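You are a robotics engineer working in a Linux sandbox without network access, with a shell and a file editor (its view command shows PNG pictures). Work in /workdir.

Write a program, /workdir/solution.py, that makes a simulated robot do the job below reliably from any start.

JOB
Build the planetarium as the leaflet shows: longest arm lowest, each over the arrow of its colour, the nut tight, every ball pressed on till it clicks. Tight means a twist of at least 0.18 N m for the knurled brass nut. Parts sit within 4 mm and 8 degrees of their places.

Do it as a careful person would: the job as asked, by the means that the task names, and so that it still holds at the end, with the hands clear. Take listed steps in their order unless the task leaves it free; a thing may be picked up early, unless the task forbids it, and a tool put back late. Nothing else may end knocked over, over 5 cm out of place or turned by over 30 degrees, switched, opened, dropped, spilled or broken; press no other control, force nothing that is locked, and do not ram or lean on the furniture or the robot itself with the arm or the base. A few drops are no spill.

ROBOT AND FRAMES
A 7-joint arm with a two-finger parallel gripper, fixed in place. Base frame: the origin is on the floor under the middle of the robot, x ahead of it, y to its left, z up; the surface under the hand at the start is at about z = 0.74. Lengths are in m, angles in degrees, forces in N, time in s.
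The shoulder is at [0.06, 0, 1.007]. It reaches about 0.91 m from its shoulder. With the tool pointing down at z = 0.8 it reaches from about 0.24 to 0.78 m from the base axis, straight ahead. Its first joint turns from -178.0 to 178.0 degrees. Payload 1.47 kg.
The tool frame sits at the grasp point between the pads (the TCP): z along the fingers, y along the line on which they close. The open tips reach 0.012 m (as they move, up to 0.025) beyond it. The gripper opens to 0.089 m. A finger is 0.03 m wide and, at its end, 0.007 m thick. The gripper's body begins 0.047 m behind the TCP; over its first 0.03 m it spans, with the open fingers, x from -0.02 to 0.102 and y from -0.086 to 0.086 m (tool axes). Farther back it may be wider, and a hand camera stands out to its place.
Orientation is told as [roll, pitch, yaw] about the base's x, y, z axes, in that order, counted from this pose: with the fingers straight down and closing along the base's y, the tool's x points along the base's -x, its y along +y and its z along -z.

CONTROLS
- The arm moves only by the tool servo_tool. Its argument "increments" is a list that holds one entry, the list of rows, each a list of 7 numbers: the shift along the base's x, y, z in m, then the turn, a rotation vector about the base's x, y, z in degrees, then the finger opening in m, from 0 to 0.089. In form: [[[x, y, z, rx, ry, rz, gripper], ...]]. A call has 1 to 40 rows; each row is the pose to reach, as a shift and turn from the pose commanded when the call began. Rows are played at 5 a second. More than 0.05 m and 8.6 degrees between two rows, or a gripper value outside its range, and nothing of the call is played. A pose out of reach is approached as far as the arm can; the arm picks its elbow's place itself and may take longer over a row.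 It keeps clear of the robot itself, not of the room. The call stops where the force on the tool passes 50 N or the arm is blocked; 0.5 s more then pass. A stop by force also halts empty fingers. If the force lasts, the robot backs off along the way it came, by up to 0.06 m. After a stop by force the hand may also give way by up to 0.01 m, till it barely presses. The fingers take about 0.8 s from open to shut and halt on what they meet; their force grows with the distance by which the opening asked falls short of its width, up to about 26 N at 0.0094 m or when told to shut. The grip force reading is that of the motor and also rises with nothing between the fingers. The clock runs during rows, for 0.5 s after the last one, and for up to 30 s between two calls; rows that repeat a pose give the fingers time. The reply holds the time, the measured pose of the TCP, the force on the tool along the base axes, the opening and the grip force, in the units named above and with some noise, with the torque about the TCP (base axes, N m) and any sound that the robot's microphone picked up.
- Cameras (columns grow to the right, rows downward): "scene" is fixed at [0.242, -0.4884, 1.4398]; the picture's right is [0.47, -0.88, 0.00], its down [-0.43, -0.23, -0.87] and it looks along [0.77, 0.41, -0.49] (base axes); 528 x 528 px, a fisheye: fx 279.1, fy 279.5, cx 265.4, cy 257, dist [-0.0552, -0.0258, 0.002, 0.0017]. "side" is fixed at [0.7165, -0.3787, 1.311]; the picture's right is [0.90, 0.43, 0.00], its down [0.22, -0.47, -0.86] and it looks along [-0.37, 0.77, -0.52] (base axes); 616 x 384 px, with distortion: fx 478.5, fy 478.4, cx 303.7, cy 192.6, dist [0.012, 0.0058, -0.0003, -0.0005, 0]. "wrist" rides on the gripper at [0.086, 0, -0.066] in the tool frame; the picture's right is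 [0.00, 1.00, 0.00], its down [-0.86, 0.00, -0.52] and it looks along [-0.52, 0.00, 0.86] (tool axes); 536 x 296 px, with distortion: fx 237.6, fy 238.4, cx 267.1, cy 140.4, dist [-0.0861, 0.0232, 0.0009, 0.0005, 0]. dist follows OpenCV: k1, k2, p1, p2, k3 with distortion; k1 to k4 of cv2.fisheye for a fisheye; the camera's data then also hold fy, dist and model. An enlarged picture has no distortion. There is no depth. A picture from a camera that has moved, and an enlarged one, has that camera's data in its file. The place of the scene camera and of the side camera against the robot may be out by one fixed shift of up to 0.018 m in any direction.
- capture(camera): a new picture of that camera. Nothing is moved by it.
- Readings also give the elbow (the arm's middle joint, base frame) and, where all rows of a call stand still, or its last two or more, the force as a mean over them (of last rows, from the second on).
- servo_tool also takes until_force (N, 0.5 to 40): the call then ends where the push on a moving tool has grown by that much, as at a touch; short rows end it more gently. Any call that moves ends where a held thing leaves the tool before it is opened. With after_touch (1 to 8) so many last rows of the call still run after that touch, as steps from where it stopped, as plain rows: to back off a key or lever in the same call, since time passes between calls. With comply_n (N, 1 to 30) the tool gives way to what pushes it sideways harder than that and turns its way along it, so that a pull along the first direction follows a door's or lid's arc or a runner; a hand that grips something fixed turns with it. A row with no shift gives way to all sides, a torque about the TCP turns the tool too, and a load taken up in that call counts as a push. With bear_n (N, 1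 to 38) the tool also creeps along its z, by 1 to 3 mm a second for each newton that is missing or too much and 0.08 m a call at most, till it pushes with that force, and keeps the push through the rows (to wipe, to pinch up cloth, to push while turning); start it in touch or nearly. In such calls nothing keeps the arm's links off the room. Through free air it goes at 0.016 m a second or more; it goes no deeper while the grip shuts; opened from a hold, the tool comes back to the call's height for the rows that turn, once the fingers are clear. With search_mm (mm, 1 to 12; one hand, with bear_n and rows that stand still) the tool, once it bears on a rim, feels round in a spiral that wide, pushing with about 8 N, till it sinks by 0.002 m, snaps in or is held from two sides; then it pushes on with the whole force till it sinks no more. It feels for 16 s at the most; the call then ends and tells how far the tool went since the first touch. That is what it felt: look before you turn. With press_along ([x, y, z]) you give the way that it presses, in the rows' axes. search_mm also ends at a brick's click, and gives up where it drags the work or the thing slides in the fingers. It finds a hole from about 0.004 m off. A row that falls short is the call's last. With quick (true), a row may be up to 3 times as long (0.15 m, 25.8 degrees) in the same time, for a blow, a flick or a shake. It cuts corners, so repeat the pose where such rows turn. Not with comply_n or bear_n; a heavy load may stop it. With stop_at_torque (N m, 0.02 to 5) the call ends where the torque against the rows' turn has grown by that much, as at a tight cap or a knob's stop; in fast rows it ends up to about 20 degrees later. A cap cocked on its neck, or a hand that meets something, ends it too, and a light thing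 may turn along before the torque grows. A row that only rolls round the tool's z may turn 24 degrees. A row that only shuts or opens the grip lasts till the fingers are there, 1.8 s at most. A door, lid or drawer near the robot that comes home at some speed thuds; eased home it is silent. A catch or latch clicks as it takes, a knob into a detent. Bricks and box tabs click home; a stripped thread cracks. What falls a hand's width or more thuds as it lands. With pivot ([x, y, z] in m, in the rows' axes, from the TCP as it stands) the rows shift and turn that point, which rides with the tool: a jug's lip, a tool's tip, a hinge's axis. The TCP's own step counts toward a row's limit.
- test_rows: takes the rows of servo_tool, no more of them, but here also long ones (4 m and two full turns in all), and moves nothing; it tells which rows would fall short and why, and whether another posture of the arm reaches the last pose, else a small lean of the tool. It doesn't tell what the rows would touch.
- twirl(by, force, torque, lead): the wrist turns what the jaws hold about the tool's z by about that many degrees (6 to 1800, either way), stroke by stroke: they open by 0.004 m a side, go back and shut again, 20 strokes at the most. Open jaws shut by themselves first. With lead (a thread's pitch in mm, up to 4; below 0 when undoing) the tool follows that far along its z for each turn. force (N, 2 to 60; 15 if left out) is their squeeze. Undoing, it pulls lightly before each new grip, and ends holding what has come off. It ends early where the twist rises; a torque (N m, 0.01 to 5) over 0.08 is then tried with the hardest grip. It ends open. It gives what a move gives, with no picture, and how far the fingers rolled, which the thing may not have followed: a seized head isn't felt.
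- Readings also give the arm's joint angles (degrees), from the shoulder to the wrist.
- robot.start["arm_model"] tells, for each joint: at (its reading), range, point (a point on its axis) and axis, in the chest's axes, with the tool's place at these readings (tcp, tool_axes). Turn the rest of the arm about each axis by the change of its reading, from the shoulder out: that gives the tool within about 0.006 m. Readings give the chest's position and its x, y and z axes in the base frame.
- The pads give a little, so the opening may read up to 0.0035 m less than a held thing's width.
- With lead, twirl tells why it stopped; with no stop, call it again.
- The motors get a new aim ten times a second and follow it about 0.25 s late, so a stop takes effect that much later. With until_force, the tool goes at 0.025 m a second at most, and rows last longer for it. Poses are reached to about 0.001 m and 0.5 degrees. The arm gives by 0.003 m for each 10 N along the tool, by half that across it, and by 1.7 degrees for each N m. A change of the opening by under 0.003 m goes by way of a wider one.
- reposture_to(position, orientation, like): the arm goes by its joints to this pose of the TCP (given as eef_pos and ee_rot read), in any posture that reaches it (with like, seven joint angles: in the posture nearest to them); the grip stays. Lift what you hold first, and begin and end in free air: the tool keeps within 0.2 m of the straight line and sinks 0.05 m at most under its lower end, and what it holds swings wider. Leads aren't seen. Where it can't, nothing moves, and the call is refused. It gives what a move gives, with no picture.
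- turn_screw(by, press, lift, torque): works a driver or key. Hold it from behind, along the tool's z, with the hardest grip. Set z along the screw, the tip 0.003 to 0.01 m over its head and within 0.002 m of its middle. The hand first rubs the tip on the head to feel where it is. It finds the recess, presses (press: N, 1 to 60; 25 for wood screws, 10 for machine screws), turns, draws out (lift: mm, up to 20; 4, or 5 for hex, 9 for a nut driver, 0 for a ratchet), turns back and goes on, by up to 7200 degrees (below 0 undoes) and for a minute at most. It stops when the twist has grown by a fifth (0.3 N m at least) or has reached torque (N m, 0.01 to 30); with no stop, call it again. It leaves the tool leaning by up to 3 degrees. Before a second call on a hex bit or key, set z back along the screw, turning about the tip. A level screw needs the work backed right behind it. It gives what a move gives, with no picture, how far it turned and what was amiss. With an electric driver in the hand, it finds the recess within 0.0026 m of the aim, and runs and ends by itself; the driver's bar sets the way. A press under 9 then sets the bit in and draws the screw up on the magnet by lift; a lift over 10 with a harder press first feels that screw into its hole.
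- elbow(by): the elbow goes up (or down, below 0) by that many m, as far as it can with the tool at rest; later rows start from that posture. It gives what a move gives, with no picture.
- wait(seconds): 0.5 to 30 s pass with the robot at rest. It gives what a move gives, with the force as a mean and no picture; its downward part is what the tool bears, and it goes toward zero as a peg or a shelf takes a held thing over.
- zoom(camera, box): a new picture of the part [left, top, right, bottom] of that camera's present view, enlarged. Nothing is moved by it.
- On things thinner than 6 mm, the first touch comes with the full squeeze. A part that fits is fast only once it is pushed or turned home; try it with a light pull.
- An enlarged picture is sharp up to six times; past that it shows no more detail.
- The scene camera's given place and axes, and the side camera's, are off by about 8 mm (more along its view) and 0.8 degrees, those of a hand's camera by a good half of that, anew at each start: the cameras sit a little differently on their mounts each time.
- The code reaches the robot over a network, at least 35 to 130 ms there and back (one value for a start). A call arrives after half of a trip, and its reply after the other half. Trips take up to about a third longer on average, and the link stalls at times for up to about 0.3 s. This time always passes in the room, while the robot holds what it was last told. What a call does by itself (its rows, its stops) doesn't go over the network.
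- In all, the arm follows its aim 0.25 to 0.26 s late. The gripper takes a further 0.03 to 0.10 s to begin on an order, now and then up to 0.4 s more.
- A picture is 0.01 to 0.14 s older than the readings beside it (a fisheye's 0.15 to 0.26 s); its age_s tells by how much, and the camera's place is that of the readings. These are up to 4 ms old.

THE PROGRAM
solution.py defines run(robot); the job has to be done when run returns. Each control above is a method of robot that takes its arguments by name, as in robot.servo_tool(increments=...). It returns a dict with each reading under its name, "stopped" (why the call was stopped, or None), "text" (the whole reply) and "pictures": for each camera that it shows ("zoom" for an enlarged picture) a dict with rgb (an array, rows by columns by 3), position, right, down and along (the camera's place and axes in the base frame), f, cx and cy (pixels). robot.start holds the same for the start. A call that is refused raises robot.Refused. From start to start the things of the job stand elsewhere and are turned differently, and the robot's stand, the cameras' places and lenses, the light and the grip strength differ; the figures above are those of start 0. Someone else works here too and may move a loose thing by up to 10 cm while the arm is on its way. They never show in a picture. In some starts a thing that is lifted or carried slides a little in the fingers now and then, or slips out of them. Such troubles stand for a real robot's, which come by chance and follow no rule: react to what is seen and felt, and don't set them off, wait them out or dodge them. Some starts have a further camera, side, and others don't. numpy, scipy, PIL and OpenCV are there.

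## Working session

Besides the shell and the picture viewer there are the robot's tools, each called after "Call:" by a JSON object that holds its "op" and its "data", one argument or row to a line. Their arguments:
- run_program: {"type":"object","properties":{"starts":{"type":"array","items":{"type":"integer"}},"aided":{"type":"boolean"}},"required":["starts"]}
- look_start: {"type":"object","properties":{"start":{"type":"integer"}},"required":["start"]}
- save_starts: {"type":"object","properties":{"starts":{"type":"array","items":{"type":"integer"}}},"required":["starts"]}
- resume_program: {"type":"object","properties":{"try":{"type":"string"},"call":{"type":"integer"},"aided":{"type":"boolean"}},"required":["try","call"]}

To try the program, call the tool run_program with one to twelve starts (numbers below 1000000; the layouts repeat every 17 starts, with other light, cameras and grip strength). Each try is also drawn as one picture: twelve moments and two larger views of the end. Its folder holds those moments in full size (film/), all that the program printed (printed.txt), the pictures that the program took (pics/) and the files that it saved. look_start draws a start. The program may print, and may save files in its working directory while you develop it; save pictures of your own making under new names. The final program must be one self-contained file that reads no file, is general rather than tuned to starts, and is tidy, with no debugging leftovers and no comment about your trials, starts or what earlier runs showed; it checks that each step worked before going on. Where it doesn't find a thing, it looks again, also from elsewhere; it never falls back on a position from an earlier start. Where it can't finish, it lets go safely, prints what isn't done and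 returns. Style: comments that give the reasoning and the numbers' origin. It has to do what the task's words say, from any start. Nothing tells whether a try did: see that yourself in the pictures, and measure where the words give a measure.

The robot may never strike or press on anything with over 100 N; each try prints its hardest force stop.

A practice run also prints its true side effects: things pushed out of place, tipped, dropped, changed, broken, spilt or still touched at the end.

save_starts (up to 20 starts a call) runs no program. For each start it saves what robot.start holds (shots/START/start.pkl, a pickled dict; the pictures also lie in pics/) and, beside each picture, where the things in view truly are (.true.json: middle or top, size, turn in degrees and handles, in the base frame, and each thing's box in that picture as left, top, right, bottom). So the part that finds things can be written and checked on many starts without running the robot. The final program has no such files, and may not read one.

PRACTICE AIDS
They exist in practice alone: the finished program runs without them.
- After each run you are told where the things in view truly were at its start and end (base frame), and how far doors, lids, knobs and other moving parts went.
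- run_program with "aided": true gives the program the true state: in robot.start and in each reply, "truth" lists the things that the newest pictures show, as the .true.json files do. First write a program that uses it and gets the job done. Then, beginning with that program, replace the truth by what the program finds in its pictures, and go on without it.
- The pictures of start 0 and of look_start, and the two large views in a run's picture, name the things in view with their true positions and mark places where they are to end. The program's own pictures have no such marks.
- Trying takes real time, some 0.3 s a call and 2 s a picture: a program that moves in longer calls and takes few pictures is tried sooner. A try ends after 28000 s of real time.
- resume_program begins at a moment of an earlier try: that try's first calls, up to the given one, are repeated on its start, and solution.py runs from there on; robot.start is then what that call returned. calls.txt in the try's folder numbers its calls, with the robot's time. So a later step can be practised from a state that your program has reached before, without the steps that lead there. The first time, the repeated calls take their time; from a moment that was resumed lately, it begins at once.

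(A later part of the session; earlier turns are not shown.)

```bash
cd /workdir && cat src/45_map.py src/50_survey.py
```

```text
# ------------------------------------------------------------------ maps of the table

def tone(rgb, balance=1.):
    """Hue and, as a third value, brightness on a scale where like steps are alike in weight."""
    rgb = np.asarray(rgb, np.float32) * np.float32(balance) + 4
    total = rgb.sum(-1)
    return np.stack([100 * rgb[..., 0] / total, 100 * rgb[..., 2] / total, 8 * np.log(total)], -1)


def shares(hue):
    return np.array([hue[0], 100 - hue[0] - hue[1], hue[1]])


def likeness(tones, hue, spread=1.):
    """0 to 1 for how well tones match a hue or a range of hues. Sheen pales a colour,
    so more is allowed that way."""
    ends = np.float32(hue).reshape(-1, 2)
    span, away = ends[-1] - ends[0], ends.mean(0) - np.float32(PAPER) + 1e-3
    off, along = tones[..., :2] - ends[0], unit(away)
    if span.any():
        off -= np.clip(off @ span / (span @ span), 0, 1)[..., None] * span
    paler = off @ along / float(1.7 + 0.17 * norm(away))
    aside = off @ (along[::-1] * np.float32((1, -1))) / float(1.5 + 0.05 * norm(away))
    return np.exp(-(paler ** 2 + aside ** 2) / (2 * spread ** 2))


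def distinct(a, b):
    """0 to 1 for how clearly two tones differ."""
    square = ((a - b) ** 2).sum(-1)
    return square / (square + 9)


def grid(radius, scale):
    span = np.arange(-int(radius / scale), int(radius / scale) + 1) * scale
    return np.stack(np.meshgrid(span, span), -1).astype(np.float32)


def slid(image, step):
    """The image that holds, at each pixel, the value found one step (columns, rows) away."""
    return cv2.warpAffine(image, np.column_stack([np.eye(2), step]), image.shape[1::-1],
                          flags=cv2.INTER_LINEAR | cv2.WARP_INVERSE_MAP)


def peaks(score, spacing, count):
    """(column, row) of the highest local maxima."""
    rows, columns = np.nonzero((score > 0) & (score >= cv2.dilate(score, np.ones((spacing, spacing), np.uint8))))
    best = np.argsort(-score[rows, columns])[:count]
    return np.column_stack([columns[best], rows[best]])


class Map:
    """Views merged into one picture from above, true to scale at the height where
    hubs and small balls lie."""

    def __init__(self, views, height, low, high, hiding=(), scale=1.5):
        self.views, self.contrasts = views, None
        self.corner, self.scale, self.height = np.array(low[:2], float), scale, height
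        shape = tuple(int(n) for n in (np.subtract(high, low)[1::-1] / scale))
        total, weights = np.zeros(shape + (3,), np.float32), np.zeros(shape, np.float32)
        for view in views:
            # Each view counts most in its middle, and not at all where the table is hidden.
            clear = np.pad(view.depths(hiding) > 1e3, 1).astype(np.uint8)
            weight = (cv2.distanceTransform(clear, cv2.DIST_L2, 3)[1:-1, 1:-1] / 100) ** 3
            shrink = scale * view.f / (view.eye[2, 3] - height)
            rgb = cv2.GaussianBlur(view.rgb, (0, 0), shrink / 2.5) if shrink > 1.5 else view.rgb
            weight = view.plan(weight, self.corner, shape, scale, height)
            total += weight[..., None] * view.plan(rgb, self.corner, shape, scale, height)
            weights += weight
        self.known = weights > 1e-4
        total /= np.maximum(weights, 1e-4)[..., None]
        self.tones = tone(cv2.GaussianBlur(total, (0, 0), 0.7), views[0].source.balance)

    def pixels(self, points):
        return (np.asarray(points)[..., :2] - self.corner) / self.scale

    def places(self, pixels, z=0.):
        xy = self.corner + self.scale * np.asarray(pixels, float)
        return np.concatenate([xy, np.full(xy.shape[:-1] + (1,), z)], -1)

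    def witnesses(self, place):
        """The views that show a place on the map, the most squarely first."""
        point = np.array([*place[:2], self.height])
        margin = {view: np.minimum(view.pixels(point), (view.width, view.height) - view.pixels(point)).min()
                  for view in self.views}
        return sorted((view for view in self.views if margin[view] > 12), key=margin.get, reverse=True)

    def patches(self, mask, closing, opening, least):
        """Outlines of the large regions of a mask, in mm; closing and opening in mm, least in mm^2."""
        mask = (mask & self.known).astype(np.uint8)
        for how, size in ((cv2.MORPH_OPEN, 4), (cv2.MORPH_CLOSE, closing), (cv2.MORPH_OPEN, opening)):
            mask = cv2.morphologyEx(mask, how, (norm(grid(size / 2, self.scale)) <= size / 2).astype(np.uint8))
        outlines = [self.places(c[:, 0])[:, :2].astype(np.float32)
                    for c in cv2.findContours(mask, cv2.RETR_EXTERNAL, cv2.CHAIN_APPROX_SIMPLE)[0]]
        return sorted((c for c in outlines if cv2.contourArea(c) > least), key=cv2.contourArea, reverse=True)

    def rectangle(self, inside, outside, half, open_side=False):
        """The pose of the rectangle that best has the one mask in it and the other round it
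        (but for its +y side, if that is open), and the mean agreement, up to 1."""
        coarse = 6.
        inside, outside = (cv2.resize((mask & self.known).astype(np.float32), None, None, self.scale / coarse,
                                      self.scale / coarse, cv2.INTER_AREA) for mask in (inside, outside))
        offsets = grid(norm(half) + 30, coarse)
        best = (0, None)
        for yaw in range(0, 360 if open_side else 180, 3):
            local = offsets @ rot(yaw * Z)[:2, :2].astype(np.float32)
            depth = (half - np.abs(local)).min(-1)
            within = ((depth > 0) & (depth < 50)).astype(np.float32)
            band = ((depth <= 0) & (depth > -20) & ~(open_side & (local[..., 1] > half[1]))).astype(np.float32)
            score = (cv2.filter2D(inside - outside / 2, -1, within / within.sum(), borderType=cv2.BORDER_CONSTANT)
                     + cv2.filter2D(outside - inside / 2, -1, band / band.sum(), borderType=cv2.BORDER_CONSTANT)) / 2
            _, value, _, spot = cv2.minMaxLoc(score)
            if value > best[0]:
                best = value, pose(rot(yaw * Z), self.places((np.add(spot, 0.5) * coarse / self.scale) - 0.5))
        return best[::-1]

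    def region(self, polygon):
        mask = np.zeros(self.known.shape, np.uint8)
        return cv2.fillPoly(mask, [self.pixels(polygon).round().astype(np.int32)], 1) > 0

    def edges(self):
        """For six directions, how clearly the tone changes over 4 mm that way."""
        if self.contrasts is None:
            steps = 2.2 / self.scale * heading(np.arange(0, 180, 30))[:, :2]
            self.contrasts = [distinct(slid(self.tones, step), slid(self.tones, -step)) for step in steps]
        return self.contrasts

    def footprint(self, spheres, margin):
        mask = np.zeros(self.known.shape, np.uint8)
        for (column, row), radius in zip(self.pixels(spheres).round().astype(int), spheres[:, 3]):
            cv2.circle(mask, (int(column), int(row)), int((radius + margin) / self.scale), 1, -1)
        return mask > 0

    def discs(self, part, ground, allowed, count):
        """The likeliest places of a round thing of the part's hue and size, with their scores.
        ground masks what such a thing may stand on, allowed where its middle may be."""
        radius = part.top[0]
        if isinstance(part, Ball):      # seen aslant and from nearer, a ball covers more of the map
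            radius *= 1.03 + radius / 400
        hole = 17.5 if isinstance(part, Ring) else 7.5 if isinstance(part, Arm) else 0
        distance = norm(grid(radius, self.scale))
        kernel = ((distance >= hole) & (distance <= 0.85 * radius)).astype(np.float32)
        match = cv2.filter2D(likeness(self.tones, part.hue, 1.1), -1, kernel / kernel.sum())
        steps = (radius / self.scale * heading(np.arange(0, 360, 30))[:, :2]).round()
        rim = sum(slid(self.edges()[k % 6], step) for k, step in enumerate(steps)) / 12
        score = rim * np.sqrt(np.maximum(match, 0)) * allowed
        found = []
        for column, row in peaks(score, int(radius / self.scale) | 1, 6 * count):
            place = self.places((column, row))
            inner = sample(self.tones, self.pixels(place + circle((hole + 1.4 * radius) / 2.2, n=16)))
            round_about = self.pixels(place + circle(radius + 6, n=16))
            stands_out = distinct(inner[:, None], sample(self.tones, round_about)).mean()
            standing = sample(ground.astype(np.float32), round_about).mean()
            found.append((score[row, column] * match[row, column] ** 0.5 * stands_out * min(1, 0.1 + 1.4 * standing), place))
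        found.sort(key=lambda entry: -entry[0])
        return [entry for entry in found[:count] if entry[0] > max(0.04, 0.3 * found[0][0])]

    def beam(self, arm, hub):
        """The direction in which a beam of the arm's hue and length leaves a hub, and how clear it is."""
        yaws = np.arange(0, 360, 1.5)
        middle = hub + np.arange(18, arm.length, 3.)[:, None, None] * heading(yaws)
        on, left, right = (sample(self.tones, self.pixels(middle + d * heading(yaws + 90))) for d in (0, 9, -9))
        score = (likeness(on, arm.hue, 1.6) ** 0.5 * np.minimum(distinct(on, left), distinct(on, right))).mean(0)
        score = ndimage.gaussian_filter1d(score, 1, mode="wrap")
        return yaws[score.argmax()], score.max()


# ------------------------------------------------------------------ finding things

def spot_chart(view, table, hiding=()):
    """A rough pose of the chart in a view, or None: eight bright spots in a ring,
    whose colours come in the arrows' order."""
    scale, height = 3., table + CHART
    corner = view.on_plane(np.array([view.width / 2, view.height / 2]), height)[:2] - 600
    clear = view.depths(hiding) > 1e3
    rgb = view.plan(cv2.blur(view.rgb, (2, 2)), corner, (400, 400), scale, height)
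    known = view.plan(clear.astype(np.float32), corner, (400, 400), scale, height)
    light = np.log(rgb.max(-1) + np.float32(10))
    offsets = grid(90, scale)
    ring = (np.abs(norm(offsets) - 66) < 7).astype(np.float32)
    ring /= ring.sum()
    wave = ring * np.exp(8j * np.radians(bearing(offsets)))
    wave -= ring * wave.sum()
    eightfold = cv2.filter2D(light, -1, wave.real) + 1j * cv2.filter2D(light, -1, wave.imag)
    score = (np.abs(eightfold) * (cv2.filter2D(known, -1, ring) > 0.7)).astype(np.float32)
    wanted = np.array([ARROW_HUE[colour] for colour in ARROWS])
    for column, row in peaks(score, 15, 4):
        yaw = np.angle(eightfold[row, column], deg=True) / 8
        spots = (column, row) + 66 / scale * heading(yaw + 45 * np.arange(8))[:, :2]
        hues = tone(sample(rgb, spots))[:, :2]
        shown = np.nonzero(sample(known, spots) > 0.5)[0]
        if score[row, column] < 0.08 or len(shown) < 6:
            continue
        agreement = [np.corrcoef(*((h - h.mean(0)).ravel() for h in (hues[shown], wanted[shown - k])))[0, 1] for k in range(8)]
        if max(agreement) > 0.9:
            return pose(rot((yaw + 45 * np.argmax(agreement)) * Z), (*(corner + scale * np.array([column, row])), table))
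    return None


class Scene:
    """The robot and what it knows of the table."""

    def __init__(self, robot):
        self.hand = Hand(robot)
        self.camera = Camera(self.hand)
        self.room = Room(self.hand)
        self.chart = Chart()
        self.post = Post(self.chart)
        self.arms = {colour: Arm(colour) for colour in ARMS}
        self.balls = {colour: Ball(colour) for colour in RADIUS}
        self.nut, self.ring = Nut(), Ring()
        self.parts = [*self.arms.values(), self.nut, *self.balls.values(), self.ring]      # in the leaflet's order
        self.room.things = {thing.name: thing for thing in [self.chart, self.post] + self.parts}

    def azimuth(self, point):
        return bearing(point - self.hand.chain.shoulder)

    def overhead(self, azimuth, out=520, height=420):
        """A pose high over the table with the camera turned sideways, so that the picture's
        width spans the arm's reach and its upper half, clear of the fingers, looks straight down."""
        spot = self.hand.chain.shoulder * (1, 1, 0) + out * heading(azimuth) + self.room.table * Z
        side = 90 if self.hand.joints[6] > 0 else -90
        return self.camera.viewpoint(spot, height, azimuth + side, 16, up=15)

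    def find_chart(self):
        """Look for the base from high up, first where it was last seen."""
        first = self.azimuth((self.hand.pose if self.chart.pose is None else self.chart.pose)[:3, 3])
        held = [part for part in self.parts if part.grip is not None]
        for turn in (None, 0, 12, -12, 25, 50, 75, -25, -50, -75, 100, -100):
            if turn is None or self.room.travel(self.overhead(first + turn)):
                T = spot_chart(self.camera.take(), self.room.table, held)
                if T is not None:
                    return self.move_model(T)
        raise Trouble("the star chart was not found")

    def move_model(self, T):
        """The base is found at a new pose; what is built on it has gone along."""
        for part in self.parts:
            if part.seated:
                part.pose = T @ inverse(self.chart.pose) @ part.pose
        self.chart.pose = T

    def calibrate(self):
        """Measure how the camera really sits on the hand, along with the chart's pose.
        The views differ in side, slant, distance and the chart's place in the picture,
        so that no error of the one can pass for an error of the other."""
        chart, camera = self.chart, self.camera
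        camera.mount = MOUNT
        stations = [(25, -25, 300, 6, -10), (40, -8, 400, 15, 25), (60, -28, 380, 3, 22),
                    (80, 25, 300, 14, -24), (90, -20, 300, 6, -20), (100, 40, 380, 14, 25),
                    (120, 8, 270, 10, 15), (145, 25, 380, 15, -25), (165, 42, 330, 14, 15)]
        middle, side, views = apply(chart.pose, CHART * Z), np.sign(self.hand.joints[6] + 1e-3), []
        for turn, lean, distance, up, right in stations:
            yaw = self.azimuth(middle) + side * turn
            if any(self.room.travel(camera.viewpoint(middle, distance, yaw, k * lean, up, side * right), rest=3)
                   for k in (1, 0.6)):
                views.append(camera.frame(apply(chart.pose, circle(85, CHART)), 15))
        rough = [spot_chart(view, self.room.table) for view in views]
        if sum(T is not None for T in rough) < 5:
            return False
        start = [T for T in rough if T is not None][-1]
        start[:3, 3] = np.median([T[:3, 3] for T in rough if T is not None], 0)
        chart.pose = start
        for slack in (10, 3):
            T, mount = chart.pose, camera.mount
            x, share = match_edges(chart, views, lambda x, view: inverse(view.tool @ nudged(mount, x[6:])) @ nudged(T, x),
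                                   (20, 20, 20, 0.01, 0.01, 5, 8, 8, 8, 2, 2, 2), slack, [self.post])
            chart.pose, camera.mount = nudged(T, x), nudged(mount, x[6:])
        log("calibrated", share, chart.pose[:3, 3], bearing(chart.pose[:3, 0]), (camera.mount - MOUNT)[:3, 3])
        if share < 0.9:     # someone may have moved the base meanwhile
            return False
        self.room.table = chart.pose[2, 3]
        self.balance(views)
        return True

    def sweep(self, azimuths, **where):
        """Pictures of the table, two side by side from each station."""
        now = self.azimuth(self.hand.pose[:3, 3])
        views = []
        for azimuth in sorted(azimuths, reverse=bool(now > np.mean(azimuths))):
            if self.room.travel(self.overhead(azimuth, **where), OPEN):
                views += [self.camera.take(np.array(box) * np.tile(self.camera.size, 2))
                          for box in ((0, 0, 0.54, 0.54), (0.46, 0, 1, 0.54))]
        return views

    def balance(self, views):
        """Gains that bring the arrows to their listed hues."""
        spots = apply(self.chart.pose, [heading(45. * k) * 66 + circle(3, CHART, n=8) for k in range(8)])
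        seen = np.array([np.median(sample(view.rgb, view.pixels(spots)), 1) for view in views]) + 4
        wanted = np.array([shares(ARROW_HUE[colour]) for colour in ARROWS])
        ratios = np.log(wanted / seen).reshape(-1, 3)
        self.camera.balance = np.exp(np.median(ratios - ratios.mean(1, keepdims=True), 0))

    def rebalance(self, plan):
        """The light on the chart may differ a little from that on the table, so the wood has the last word."""
        seen = np.median(plan.tones[(likeness(plan.tones, WOOD, 1.5) > 0.3) & plan.known], 0)
        log("wood", seen)
        self.camera.balance = self.camera.balance * shares(WOOD) / shares(seen)

    def map_fixtures(self, plan):
        """Enter the trays with their pegs, the leaflet and the cloths."""
        room, tones, views = self.room, plan.tones, plan.views
        wood = likeness(tones, WOOD, 1.2) > 0.4
        light = tones[..., 2] - np.median(tones[..., 2][wood & plan.known])
        slate = (likeness(tones, SLATE, 1.2) > 0.45) & (light > -10) & (light < 1) & (tones[..., 1] > 28.2)
        paper = (tones[..., 0] < 40.5) & (light > -1.5) & ~slate
        pegs = [(x, y) for x in (-102, -34, 34, 102) for y in (-70, 0, 70)]
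        for tray in (Tray("peg tray", 230, pegs), Tray("plain tray", 270, [])):
            T, agreement = plan.rectangle(slate, wood, tray.half)
            log(tray.name, agreement)
            if agreement > 0.6:
                tray.pose, share = fit(tray, shifted(T, room.table * Z), views, (8, 8, 0.01, 0.01, 0.01, 3), 8)
                log(tray.pose[:3, 3], bearing(tray.pose[:3, 0]), share)
                room.things[tray.name] = tray
                room.trays.append(tray)
                slate &= ~plan.region(apply(tray.pose, tray.marks[0]))
        leaflet = Leaflet()
        T, agreement = plan.rectangle(paper, wood & ~paper, np.array([212, 55]), open_side=True)
        log("leaflet", agreement)
        if agreement > 0.5:
            T = shifted(T, room.table * Z - 55 * T[:3, 1])
            leaflet.pose, share = fit(leaflet, T, views, (10, 10, 0.01, 0.01, 0.01, 3), 14, axes=T[:3, :3])
            log(leaflet.pose[:3, 3], bearing(leaflet.pose[:3, 0]), rotvec(T[:3, :3].T @ leaflet.pose[:3, :3]), share)
            room.things[leaflet.name] = leaflet
        # Any other large coloured patch is taken for a heap of cloth, up to 50 mm high.
        coloured = (norm(tones[..., :2] - WOOD) > 9.5) & (norm(tones[..., :2] - SLATE) > 7)
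        for k, outline in enumerate(plan.patches(coloured, 14, 50, 8000)):
            depth = cv2.distanceTransform(plan.region(outline).astype(np.uint8), cv2.DIST_L2, 3)[::10, ::10] * plan.scale
            rows, columns = np.nonzero(depth > 8)
            radii = np.minimum(depth[rows, columns], 25)
            middles = plan.places(10 * np.column_stack([columns, rows]), room.table) + radii[:, None] * Z
            room.things[f"cloth {k}"] = Cloth(f"cloth {k}", np.column_stack([middles, radii]))

    def merge(self, views):
        """A map of what the views show of the table, within the arm's reach."""
        shoulder = self.hand.chain.shoulder
        middles = [self.azimuth(view.eye[:3, 3]) for view in views]
        sector = np.vstack([shoulder + r * heading(np.linspace(min(middles) - 20, max(middles) + 20, 30))
                            for r in (150, 950)])
        tall = [thing for thing in self.room.things.values() if thing.seated or isinstance(thing, Leaflet)]
        return Map(views, self.room.table + 11, sector.min(0), sector.max(0), tall)

    def whole_table(self):
        """The parts lie within 65 degrees of the base, as seen from the shoulder."""
        return self.azimuth(self.chart.pose[:3, 3]) + np.arange(-70, 71, 14)

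    def map_table(self):
        views = self.sweep(self.whole_table())
        self.rebalance(self.merge(views))
        self.map_fixtures(self.merge(views))
        plan = self.merge(views)
        self.locate(self.parts, plan)
        # A part can be set down for a new grip on bare wood or well inside a tray. The floor
        # has the wood's hue too, so only what lies between things on the table counts.
        standing = [thing.spheres()[:, :2] for thing in self.room.things.values()
                    if thing.pose is not None and (thing not in self.parts or thing.merit > 0.5)]
        standing += [apply(tray.pose, tray.marks[0])[:, :2] for tray in self.room.trays]
        level = plan.region(cv2.convexHull(np.vstack(standing).astype(np.float32))[:, 0])
        level &= (likeness(plan.tones, WOOD, 1.5) > 0.3) & plan.known
        level = cv2.blur(level.astype(np.float32), (50, 50)) > 0.8
        for tray in self.room.trays:
            level &= ~plan.region(apply(tray.pose, tray.marks[0] * (*(1 + 35 / tray.half), 1)))
            level |= plan.region(apply(tray.pose, tray.marks[0] * (*(1 - 40 / tray.half), 1)))
        self.spots = plan.places(14 * np.argwhere(level[::14, ::14])[:, ::-1])
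        self.spots[:, 2] = self.room.ground(self.spots)
        self.room.fog = 0
        keep(self, views)

    def lying(self, part, place, yaw=0.):
        """The pose of a part that rests at a place."""
        lift = part.radius + 1.5 if isinstance(part, Ball) else 10 * isinstance(part, Ring)
        return pose(rot(yaw * Z), (*place[:2], self.room.ground(place) + lift))

    def candidates(self, part, plan, ground, allowed):
        """(merit, pose) for the places in a map where the part's edges can be fitted."""
        found = []
        for score, place in plan.discs(part, ground, allowed, 4):
            yaw, beam = plan.beam(part, place) if isinstance(part, Arm) else (0, 1)
            views = plan.witnesses(place)[:2]
            if beam < 0.3 or not views or any(merit > 1.15 * score ** 0.4 for merit, _ in found):
                continue
            # What stands higher than the map's plane is drawn shifted in it.
            height = self.lying(part, place)[2, 3] + part.top[1]
            place = views[0].on_plane(views[0].pixels(np.array([*place[:2], plan.height])), height)
            T = snap(part, self.lying(part, place, yaw), views[0], 0.4 * part.top[0] + 4)
            T, share = fit(part, T, views, (4, 4, 1.5, 0.3, 0.3, 4 * isinstance(part, Arm) + 0.1), 2)
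            log("   cand", part.name, T[:3, 3], share, score, beam)
            found.append((share * score ** 0.4, T))
        return found

    def locate(self, parts, plan, thresholds=(0.5, 0.2)):
        """Give each of the parts its best place in the map, no place twice, and its other
        places as leads. Returns the parts that found no place; they keep their poses."""
        ground = likeness(plan.tones, WOOD, 1.3) > 0.35
        for tray in self.room.trays:
            ground |= plan.region(apply(tray.pose, tray.marks[0] * (1.03, 1.03, 1)))
        allowed = cv2.blur((ground & plan.known).astype(np.float32), (50, 50)) > 0.25
        allowed &= cv2.erode(plan.known.astype(np.uint8), np.ones((7, 7), np.uint8)) > 0
        pegs = np.vstack([np.empty((0, 4))] + [tray.spheres() for tray in self.room.trays])
        for thing in self.room.things.values():
            if thing.pose is not None and thing.merit > 0.4 and not (thing in parts or thing in self.room.trays):
                allowed &= ~plan.footprint(thing.spheres()[thing.spheres()[:, 2] < self.room.table + 30], 1)
        # The second round looks again for those whose likeliest places were all other things.
        parts = list(parts)
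        for least in thresholds:
            found = []
            for part in parts:
                part.oriented = True        # most balls stand upright
                barred = part.ruled_out if isinstance(part, Ring) else np.vstack([part.ruled_out, pegs])
                found += [(merit, part, T) for merit, T in
                          self.candidates(part, plan, ground, allowed & ~plan.footprint(barred, 0)) if merit > 0.2]
            # A small part's outline may fit some piece of a large one, so size counts too.
            for merit, part, T in sorted(found, key=lambda e: -50 * e[0] - e[1].length - e[1].top[0]):
                if not sample(allowed.astype(np.uint8), plan.pixels(T[:3, 3]), cv2.INTER_NEAREST):
                    continue
                if part not in parts:
                    part.leads.append(T)
                    log("lead", part.name, merit, T[:3, 3])
                elif merit > least:
                    part.pose, part.merit, part.leads = T, merit, []
                    parts.remove(part)
                    log("found", part.name, T[:3, 3], bearing(T[:3, 0]), merit)
                    if merit > 0.4:
                        allowed &= ~plan.footprint(part.spheres(), 3)
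        return parts
```

```bash
cd /workdir && cat src/55_look.py src/60_grasp.py
```

```text
class Lookout(Scene):
    """Close looks at single things."""

    def others(self, part):
        return [thing for thing in self.room.things.values()
                if thing is not part and (thing.pose is not None or thing.grip is not None)]

    def loose(self):
        return [part for part in self.parts if not part.seated and part.grip is None]

    def picture(self, part, margin=8):
        """An enlarged picture of a part, wherever it is."""
        T = part.pose if part.grip is None else self.hand.pose @ part.grip
        points = part.beads[part.beads[:, 2] < 20] if isinstance(part, Arm) and part.grip is None else part.beads
        if part.grip is not None and isinstance(part, Arm):
            points = points[norm(apply(part.grip, points[:, :3])) < 60]
        return self.camera.frame(apply(T, points[:, :3]), margin + points[:, 3].max())

    def hidden(self, tools, targets, size, skip):
        """For each tool pose, how much of a target of that size is hidden: 0 if none, 1 at its middle."""
        spheres = self.room.spheres(skip)
        spheres = spheres[spheres[:, 2] + spheres[:, 3] > min(targets[0][2] + 5, 1000)]
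        free = []
        for T, target in zip(tools, targets):
            sight = apply(T, self.camera.mount[:3, 3]) - target
            along = np.clip((spheres[:, :3] - target) @ sight / (sight @ sight), 0.1, 1)
            free.append((norm(spheres[:, :3] - target - along[:, None] * sight) - spheres[:, 3]).min())
        return np.maximum(0, 1 - np.array(free) / size)

    def vantage(self, target, size, views, skip=()):
        """Go to the best of the views (cost, distance, yaw, lean, up) of a thing of that size.
        The more of it is hidden, the worse the view. The yaw taken, or None."""
        hand, room = self.hand, self.room
        poses = np.array([self.camera.viewpoint(target, *view[1:]) for view in views])
        joints, ok = hand.chain.solve(poses)
        costs = np.array([view[0] for view in views]) + hand.chain.strain(joints) / 2
        costs += np.abs(joints - hand.joints).max(1) / 100
        costs += 5 * self.hidden(poses, [target] * len(poses), size, skip)
        tries = 0
        for i in np.argsort(costs):
            if ok[i] and room.clearance(poses[i], OPEN, load=room.load)[0] >= 25 and room.arm_clearance(joints[i])[0] >= 15:
                if room.travel(poses[i], OPEN):
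                    return views[i][2]
                tries += 1
                if tries == 4:
                    break
        return None

    def look_down_on(self, place, size, skip=(), distance=330):
        """From 330 mm, a picture holds all that lies within a shove (100 mm) of the place."""
        views = [(abs(lean - 12) / 20 + extra / 60, distance + extra, yaw, lean, up) for yaw in np.arange(0, 360, 20)
                 for lean, up in ((12, 10), (24, 6), (-4, 10), (-20, 10)) for extra in (0, 60)]
        if self.vantage(place, size, views, skip) is None:
            return None
        return self.camera.frame(place + circle(125), 0)

    def confirm(self, part, views, reach=0.):
        """Refine the pose of a loose part that is within reach of it; False if its edges are not there."""
        T = snap(part, part.pose, views[-1], reach) if reach else part.pose
        sigma = 3, 3, 2 if isinstance(part, (Ball, Ring)) else 0.7, 0.2, 0.2, 2 * isinstance(part, Arm) + 0.01
        T, share = fit(part, T, views, sigma, 2.5, self.others(part))
        log("confirm", part.name, share, T[:3, 3], T[:3, 3] - part.pose[:3, 3], rotvec(T[:3, :3] @ part.pose[:3, :3].T))
        if share > 0.5:
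            part.pose, part.merit = T, 1.
        return share > 0.5

    def review(self, view):
        """Check the loose parts that should show in a view, and seek in it those that don't."""
        gone = [part for part in self.loose() if part.pose is None or (
            view.inside(view.pixels(part.pose[:3, 3]), 20)
            and fit(part, part.pose, [view], (3, 3, 2, 0.2, 0.2, 2), 3, self.others(part))[1] < 0.35)]
        log("review", [part.name for part in gone])
        if gone:
            self.locate(gone, self.merge([view]), (0.45,))

    def inspect(self, part):
        """Close views of a part that is at or near its supposed place, or None."""
        last = part.pose[:3, 3]
        view = self.look_down_on(last, part.top[0], [part.name])
        if view is None:
            return None
        self.review(view)
        if norm(part.pose[:3, 3] - last) > 40:
            self.look_down_on(part.pose[:3, 3], part.top[0], [part.name])
        views = [self.picture(part, 14)]
        seen = self.orient(part, views) if isinstance(part, Ball) else self.confirm(part, views, 6)
        return views if seen else None

    def find(self, part):
        """Close views of a loose part, wherever it has got to. If it is not where it was,
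        it is sought near by, then at its leads, then all over the table from two heights."""
        sweeps = [(None, {})] * (part.pose is not None) + [(self.whole_table(), {})] + [
            (self.whole_table() + 7, dict(out=out, height=330)) for out in (400, 680)]
        while True:
            if part.pose is not None:
                last = part.pose[:3, 3]
                views = self.inspect(part)
                if views:
                    part.ruled_out = Part.ruled_out
                    return views
                part.ruled_out = np.vstack([part.ruled_out, with_radius(part.pose[:3, 3], 5)])
                part.pose = None
            if part.leads and sweeps and sweeps[0][0] is not None:
                part.pose, part.merit = part.leads.pop(0), 0.
            elif sweeps:
                azimuths, where = sweeps.pop(0)
                views = self.sweep(self.azimuth(last) + np.array([-14, 0, 14]) if azimuths is None else azimuths, **where)
                if views:
                    self.locate([part], self.merge(views), (0.4 if azimuths is None else 0.2,))
            else:
                part.ruled_out = Part.ruled_out
                raise Trouble("it was not found")

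    def stub(self, ball, views, ways, doubt=0.):
        """The likeliest of the ways for the stub to point, and the evidence for it, less its doubt."""
        T = ball.pose if ball.grip is None else views[0].tool @ ball.grip
        evidence = sum(stub_evidence(ball, view, apply(inverse(view.eye), T[:3, 3]), ways @ view.eye[:3, :3],
                                     self.others(ball)) for view in views) - doubt
        return ways[evidence.argmax()], evidence.max()

    def orient(self, ball, views):
        """Find a ball's centre and its stub, from slanting views that are added to views.
        A ball on its stub stands higher than one that has tipped over, whose stub shows
        from some side; a faint sign of it is followed up from there. False if there is no such ball."""
        for ball.oriented in (True, False):
            if self.confirm(ball, views, 8):
                break
        else:
            return False
        ball.oriented, yaws, guess = False, [], None
        while not ball.oriented and len(yaws) < 6:
            sides = np.arange(0, 360, 15)
            dull = sum(np.maximum(0, (110 if guess is None else 50) - np.abs(wrap(sides - yaw))) for yaw in yaws) / 15
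            dull += 0 * sides if guess is None else np.abs(wrap(sides - bearing(-guess))) / 30
            options = [(cost + extra / 80 + abs(lean + 14) / 40, 190 + extra, yaw, lean, up) for yaw, cost in zip(sides, dull)
                       for lean, up in ((-14, -10), (-30, 6), (-4, -10)) for extra in (0, 70, 150)]
            yaws.append(self.vantage(ball.pose[:3, 3], ball.top[0] + 5, options, [ball.name]))
            if yaws[-1] is None:
                break
            views.append(self.picture(ball, 6))
            ball.pose, share = fit(ball, ball.pose, views, (3, 3, 3, 0.01, 0.01, 0.01), 3, self.others(ball))
            if share < 0.3:
                return False
            way, evidence = self.stub(ball, views, directions(np.degrees(0.6 / ball.depth)))
            centre = ball.pose[:3, 3]
            spare = centre[2] - self.room.ground(centre) - ball.depth
            log("orient", ball.name, share, "spare", spare, "tilt", angle_between(way, -Z), bearing(way), "evidence", evidence)
            if spare > -1.3 and (evidence < 14 or angle_between(way, -Z) < 15):
                way, ball.oriented = -Z, True
            elif len(yaws) > 1:
                agreed = guess is not None and angle_between(way, guess) < 10
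                ball.oriented = evidence > (16 - 2 * len(yaws) if agreed else 14)
            ball.pose, guess = pose(swing(-Z, way), centre), way if evidence > 5 else None
        if not ball.oriented:
            raise Trouble("it was not seen which way its stub points")
        return True

    def measure_chart(self, reaches=(0, 14)):
        """Measure the base from where the hand is; False if it is not seen at or near its place."""
        chart = self.chart
        view = self.camera.frame(apply(chart.pose, circle(80, CHART)), 5)
        for reach in reaches:
            T = snap(chart, chart.pose, view, reach) if reach else chart.pose
            T, share = fit(chart, T, [view], (4, 4, 0.1, 0.01, 0.01, 3), 4, self.others(chart))
            log("chart", share, T[:3, 3], T[:3, 3] - chart.pose[:3, 3], rotvec(T[:3, :3] @ chart.pose[:3, :3].T))
            if share > 0.7:
                self.move_model(T)
                return True
        return False

    def watch_model(self):
        """Measure the base from above, and seek it if someone has moved it."""
        for attempt in range(3):
            if attempt:
                self.find_chart()
            model = [name for name, thing in self.room.things.items() if thing.seated or thing is self.post]
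            self.look_down_on(apply(self.chart.pose, CHART * Z), 60, model, 360)
            if self.measure_chart():
                return
        raise Trouble("the base could not be measured")

    def measure_model(self, part):
        """Measure where the seat for a part is now; False if it is not seen. The base slides
        easily, and the square hole's play lets an arm point up to 2 degrees off its arrow."""
        seen = self.measure_chart()
        if isinstance(part, Ball):
            carrier = self.carrier(part)
            view = self.camera.frame(apply(carrier.pose, carrier.pins[part.colour] - 8 * Z), 20)
            sigma = (0.3, 0.3, 0.3, 0.2, 0.2, 2 if isinstance(carrier, Arm) else 0.01)
            T, share = fit(carrier, carrier.pose, [view], sigma, 5, self.others(carrier), carrier.pose[:3, :3])
            log("arm", carrier.name, share, (inverse(carrier.pose) @ T)[:3, 3], rotvec(carrier.pose[:3, :3].T @ T[:3, :3]), "pin", apply(T, carrier.pins[part.colour]) - apply(carrier.pose, carrier.pins[part.colour]))
            if share > 0.6:
                carrier.pose, seen = T, True
        return seen

    def carrier(self, ball):
        return self.nut if ball.colour == "sun" else self.arms["green" if ball.colour == "moon" else ball.colour]

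    def measure_grip(self, part):
        """Measure how the part sits in the fingers; False if it is not seen there. One picture
        tells little of the distance, so this relies on the part sliding only downward."""
        view, grip = self.picture(part), part.grip
        down = -view.tool[2, :3]
        axes = np.column_stack([unit(np.cross(Y, down)), Y, down])
        part.oriented = False
        sigma = (0.2, 0.5, 2, 0.5, 0.7, 1.5 * isinstance(part, Arm) + 0.01)
        best = 0
        for slid in (0, 4, 8):
            G, share = fit_in_hand(part, shifted(grip, slid * down), view, sigma, 3, axes)
            if share > best + 0.15:
                part.grip, best = G, share
        if isinstance(part, Ball):
            before = -(view.tool @ part.grip)[:3, 2]
            ways = directions(np.degrees(0.25 / part.depth), before, 30)
            way, evidence = self.stub(part, [view], ways, angle_between(ways, before) / 2)
            log("stub in hand", angle_between(way, before), evidence)
            if evidence > 6:
                part.grip[:3, :3] = swing(-part.grip[:3, 2], way @ view.tool[:3, :3]) @ part.grip[:3, :3]
            part.oriented = True
        G = part.grip
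        log("grip", part.name, best, G[:3, 3], (G[:3, 3] - grip[:3, 3]) @ axes, rotvec(G[:3, :3] @ grip[:3, :3].T), self.hand.gap)
        self.hold(part, G if best > 0.5 else grip)
        return best > 0.5

    def hold(self, part, grip):
        part.pose, part.grip = None, grip
        self.room.load = moved(grip, part.beads)

    def unhold(self, part):
        part.pose, part.grip = self.hand.pose @ part.grip, None
        self.room.load = None


# ------------------------------------------------------------------ choosing a grip

class Grasp:
    """A tool pose that takes a part where it is so wide, and what speaks against it.
    The fingers come down on it from rise mm higher, and go up as far with it."""

    def __init__(self, cost, tool, width):
        self.cost, self.tool, self.width = cost, tool, width
        self.opening, self.rise = OPEN, 42


def approach(tool, rise, back):
    """Poses on the way out from a tool pose: straight up, then back along the fingers."""
    path = [shifted(tool, h * Z) for h in np.linspace(0, rise, int(rise / 14) + 2)]
    return path + [shifted(path[-1], -d * tool[:3, 2]) for d in (back / 2, back) if back]


class Planner(Lookout):
    """Chooses grips and the poses in which parts are brought to their places."""

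    def seat(self, part):
        """The part's pose in the finished model; for a round part, any turn about z will do."""
        if isinstance(part, Arm):
            return self.chart.pose @ pose(rot(part.arrow * Z), (COLLAR + HUB * part.level) * Z)
        if isinstance(part, Nut):
            return self.chart.pose @ pose(place=(COLLAR + HUB * len(ARMS)) * Z)
        if isinstance(part, Ring):
            return pose(place=self.seat(self.balls["yellow"])[:3, 3] - 3 * Z)
        carrier = self.carrier(part)
        T = carrier.pose if carrier.seated else self.seat(carrier)
        return pose(place=apply(T, carrier.pins[part.colour]) + part.depth * Z)

    def rise(self, part):
        """How far over its seat a part is clear of what it goes on."""
        if isinstance(part, Arm):
            return POST_TOP - COLLAR - HUB * part.level
        return 20 if isinstance(part, Ring) else 8.5 if isinstance(part, Nut) else 6

    def pinch(self, cost, point, R, width, deep, asides, floor):
        """Grips with the tool's axes R that have the point on the pads: deep mm from their
        tips, or less (down to 2) where the tips would come within 1.2 mm of the ground
        or the floor given, and so many mm aside from their middle line. The best two are given."""
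        reach = finger_reach(width)
        tips = np.array([(x, side * (width / 2 + y), 0) for x in np.linspace(-16, 16, 5)
                         for y in (0, 5, 10, 14) for side in (-1, 1)])
        points = point + (tips + [[(-aside, 0, deep)] for aside in asides]) @ R.T
        lacks = np.maximum(0, (np.maximum(self.room.ground(points), floor) + 1.2 - points[..., 2]).max(1)) / -R[2, 2]
        found = [Grasp(cost + abs(aside) / 15 + 3 * lack / deep, pose(R, point - R @ (aside, 0, reach - deep + lack)), width)
                 for aside, lack in zip(asides, lacks) if deep - lack >= 2]
        return sorted(found, key=lambda grasp: grasp.cost)[:2]

    def grasps(self, part):
        """The ways to take a part as it lies: each of its holds, with either finger
        on either side and the hand leaning one way or the other."""
        found = []
        for cost, point, closing, width, deep in part.holds():
            closing = part.pose[:3, :3] @ closing
            if abs(closing[2]) > 0.5:
                continue
            # On the riser of an upright arm, the tips stay over the beam.
            floor = part.pose[2, 3] + 7.5 if width == RISER and tilt_of(part.pose) < 20 else 0
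            for y in (closing, -closing):
                z = unit(y[2] * y - Z)
                for lean in (0, 10, -10, 20, -20, 30, -30, 40, -40, 48, -48) if isinstance(part, Ball) else (
                        0, 15, -15, 33, -33, 40, -40, 48, -48):
                    R = np.column_stack([np.cross(y, z), y, z]) @ rot(lean * Y)
                    found += self.pinch(cost + abs(lean) / 60 + 3 * abs(y[2]), apply(part.pose, point), R, width, deep,
                                        (0, 5, -5, 10, -10) if lean else (0,), floor)[:1 + isinstance(part, Ball)]
        return found

    def rate(self, tools, width, rise, back, skip):
        """For tool poses at which the fingers close or open: a cost (infinite where it
        can't be done, there or on the approach) and the opening to use."""
        room, chain = self.room, self.hand.chain
        paths = [approach(tool, rise, back) for tool in tools]
        joints, ok = chain.solve([path[0] for path in paths] + [shifted(path[-1], 15 * Z) for path in paths])
        joints, ok = joints[:len(tools)], ok.reshape(2, -1).all(0)
        costs, openings = np.full(len(tools), np.inf), np.zeros(len(tools))
        strain = chain.strain(joints)
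        for i in np.nonzero(ok)[0]:
            path = paths[i]
            shut = room.clearance(path, width, skip, tips=12, horizon=12).min()
            if shut < 1.5 or room.arm_clearance(joints[i])[0] < 10:
                continue
            for spare in (7, 4):
                wide = min(width + 2 * spare, OPEN)
                least = min(shut, room.clearance(path, wide, skip, tips=12, horizon=12).min())
                cost = strain[i] + (12 - least) ** 2 / 25 + (7 - spare) / 6
                if least >= 1.5 and cost < costs[i]:
                    costs[i], openings[i] = cost, wide
                if least >= 12:
                    break
        return costs, openings

    def placings(self, part, grip, width):
        """(cost, seat, opening) of the best way to bring a part held like this to its seat."""
        seat = self.seat(part)
        seats = [seat] if isinstance(part, Arm) else [seat @ pose(rot(spin * Z)) for spin in range(0, 360, 15)]
        tools = [T @ inverse(grip) for T in seats]
        lean = np.degrees(np.arcsin(np.clip(tools[0][2, 0], -1, 1)))
        # The nut is turned about the tool's axis, so it has to sit on that axis.
        off_axis = isinstance(part, Nut) and (tools[0][2, 2] > -0.997 or abs(grip[0, 3]) > 2)
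        out_of_sight = not -25 < grip[0, 3] < 60 or abs(grip[1, 3]) > 20
        if off_axis or out_of_sight or tools[0][2, 2] > -0.6 or abs(tools[0][2, 1]) > 0.3:
            return np.inf, seat, OPEN
        costs, openings = self.rate(tools, width, self.rise(part) + 4, 24, [part.name])
        if isinstance(part, Ball):
            # The camera sees the stub under a ball only if the hand leans to its side.
            costs += max(0, lean + 20) / 8 + max(0, -30 - lean) / 15
            hovering = [approach(tool, self.rise(part) + 4, 24)[-1] for tool in tools]
            costs += 4 * self.hidden(hovering, [apply(T, grip[:3, 3]) for T in hovering], part.radius + 6, [part.name])
            costs += 3 * self.hidden(hovering, [seat[:3, 3] - part.depth * Z] * len(tools), 8, [part.name, self.carrier(part).name])
        else:
            # A flat part's place in the hand is best seen from above, and an arm
            # held by its beam pivots if the hub catches on the post.
            costs += max(0, -lean) / 10 + 7 * (width < 20)
        best = costs.argmin()
        return costs[best], seats[best], openings[best]

    def picks(self, part):
        """The grips for which the hand has room where the part lies, the best first."""
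        options = self.grasps(part)
        for width in {grasp.width for grasp in options}:
            group = [grasp for grasp in options if grasp.width == width]
            costs, openings = self.rate([grasp.tool for grasp in group], width, 6, 0, [part.name])
            for grasp, cost, opening in zip(group, costs, openings):
                grasp.cost, grasp.opening = grasp.cost + cost, opening
        # The hand must also keep off the part's own riser and beam.
        rest = [name for name in self.room.things if name != part.name]
        options = [grasp for grasp in options if np.isfinite(grasp.cost) and (
            not isinstance(part, Arm) or self.room.clearance(grasp.tool, grasp.opening, rest, tips=12)[0] > 0.8)]
        for grasp in options:
            load = moved(inverse(grasp.tool) @ part.pose, part.beads)
            rooms = self.room.clearance([shifted(grasp.tool, up * Z) for up in (6, 18, 30, 42, 65, 90)],
                                        grasp.opening, [part.name], load, 12, 12)
            least = rooms[1:].min()
            grasp.rise = 42 if least > min(rooms[0], 3) else 6
            grasp.cost += (12 - max(least, 0)) ** 2 / 40
        return sorted(options, key=lambda grasp: grasp.cost)

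    def passable(self, part, grasp):
        """Whether the open hand has a way to the grip, and a way from it with the part."""
        room, T, hover = self.room, part.pose, shifted(grasp.tool, grasp.rise * Z)
        if not self.hand.chain.solve(hover)[1][0] or room.way_out(hover, grasp.opening, None) is None:
            return False
        part.pose = None
        way = room.way_out(hover, grasp.width, moved(inverse(grasp.tool) @ T, part.beads))
        part.pose = T
        return way is not None

    def plan(self, part, picks):
        """The cheapest grip that serves both to take the part and to seat it, and its cost."""
        best, known, blocked = (np.inf, None), {}, 0
        for grasp in picks:
            if grasp.cost >= best[0] or blocked > 8:
                break
            grip = inverse(grasp.tool) @ part.pose
            # Grips that differ only by a turn about a round part's axis are seated alike.
            key = id(grasp) if isinstance(part, Arm) else (*np.round(grip[:3, 2] * 12), round(grip[0, 3] / 4))
            if key not in known:
                known[key] = self.placings(part, grip, grasp.width)[0]
            if grasp.cost + known[key] < best[0]:
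                if self.passable(part, grasp):
                    best = grasp.cost + known[key], grasp
                else:
                    blocked += 1
        return best

    def any_grip(self, part, picks):
        """The best grip for moving the part; if it is not upright, one in which a lean rights it most."""
        up = part.pose[:3, 2]
        picks = sorted(picks, key=lambda g: g.cost + angle_between(g.tool[:3, 2], -up) / 12 + 8 * abs(g.tool[:3, 1] @ up))
        return next((grasp for grasp in picks[:25] if self.passable(part, grasp)), None)

    def rests(self, part, spot):
        """(cost, pose) for ways to let go of the held part at a spot, the best upright.
        One that can't be righted in this grip is brought nearer to it."""
        found = []
        upright = np.degrees(np.arctan2(part.grip[0, 2], -part.grip[2, 2]))
        for lean in [upright] if abs(upright) < 35 else [*range(-50, 51, 10)] + [upright] * int(abs(upright) < 52):
            R = pointing_down(0, lean) @ part.grip[:3, :3]
            if tilt_of(R) < 9:
                R = swing(R[:, 2], Z) @ R
            height = part.height(R)
            # A ball that is neither upright nor on its side would topple when let go.
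            fall = (height - part.radius) * (tilt_of(R) > 1) if isinstance(part, Ball) else 0
            found += [(tilt_of(R) / 12 + fall, pose(rot(yaw * Z) @ R, spot + height * Z)) for yaw in range(0, 360, 30)]
        return found

    def parking(self, part, width):
        """The pose at which to set the held part down for a better grip, and the opening there."""
        room = self.room
        spheres = room.spheres()
        free = np.array([(norm(spheres[:, :2] - spot[:2]) - spheres[:, 3]).min() for spot in self.spots])
        out = norm((self.spots - self.hand.chain.shoulder)[:, :2])
        costs = (np.abs(out - 500) / 100) ** 2 + np.maximum(0, 110 - free) / 25 + norm(self.spots - self.hand.pose[:3, 3]) / 400
        best = (np.inf, None, None)
        for _ in range(3):
            spot, spot_cost = self.spots[costs.argmin()], costs.min()
            costs[norm(self.spots - spot) < 60] = np.inf
            rests = [(cost, T) for cost, T in self.rests(part, spot) if not isinstance(part, Arm) or self.level(moved(T, part.beads), spot)]
            tools = [T @ inverse(part.grip) for _, T in rests]
            if not rests or spot_cost > best[0]:
                continue
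            # The fingertips must stay off the ground.
            rated, openings = self.rate(tools, width, 27, 0, [])
            rated += np.where(room.clearance(tools, width, horizon=1) < 0.3, np.inf, [cost for cost, _ in rests])
            for i in np.argsort(rated)[:2]:
                if spot_cost + rated[i] < best[0]:
                    part.pose = rests[i][1]
                    total = spot_cost + rated[i] + min(self.plan(part, self.picks(part))[0], 10)
                    part.pose = None
                    log("parking", spot, spot_cost, rated[i], total, tilt_of(rests[i][1]))
                    if total < best[0]:
                        best = total, rests[i][1], openings[i]
        return best[1:]

    def level(self, spheres, spot):
        """Whether spheres lie over free ground of the spot's height."""
        spots = self.spots[self.spots[:, 2] == spot[2]]
        others = self.room.spheres()
        return (norm(spheres[:, None, :2] - spots[:, :2]).min(1).max() < 35
                and (norm(spheres[:, None, :3] - others[:, :3]) - others[:, 3]).min() > 20)
```

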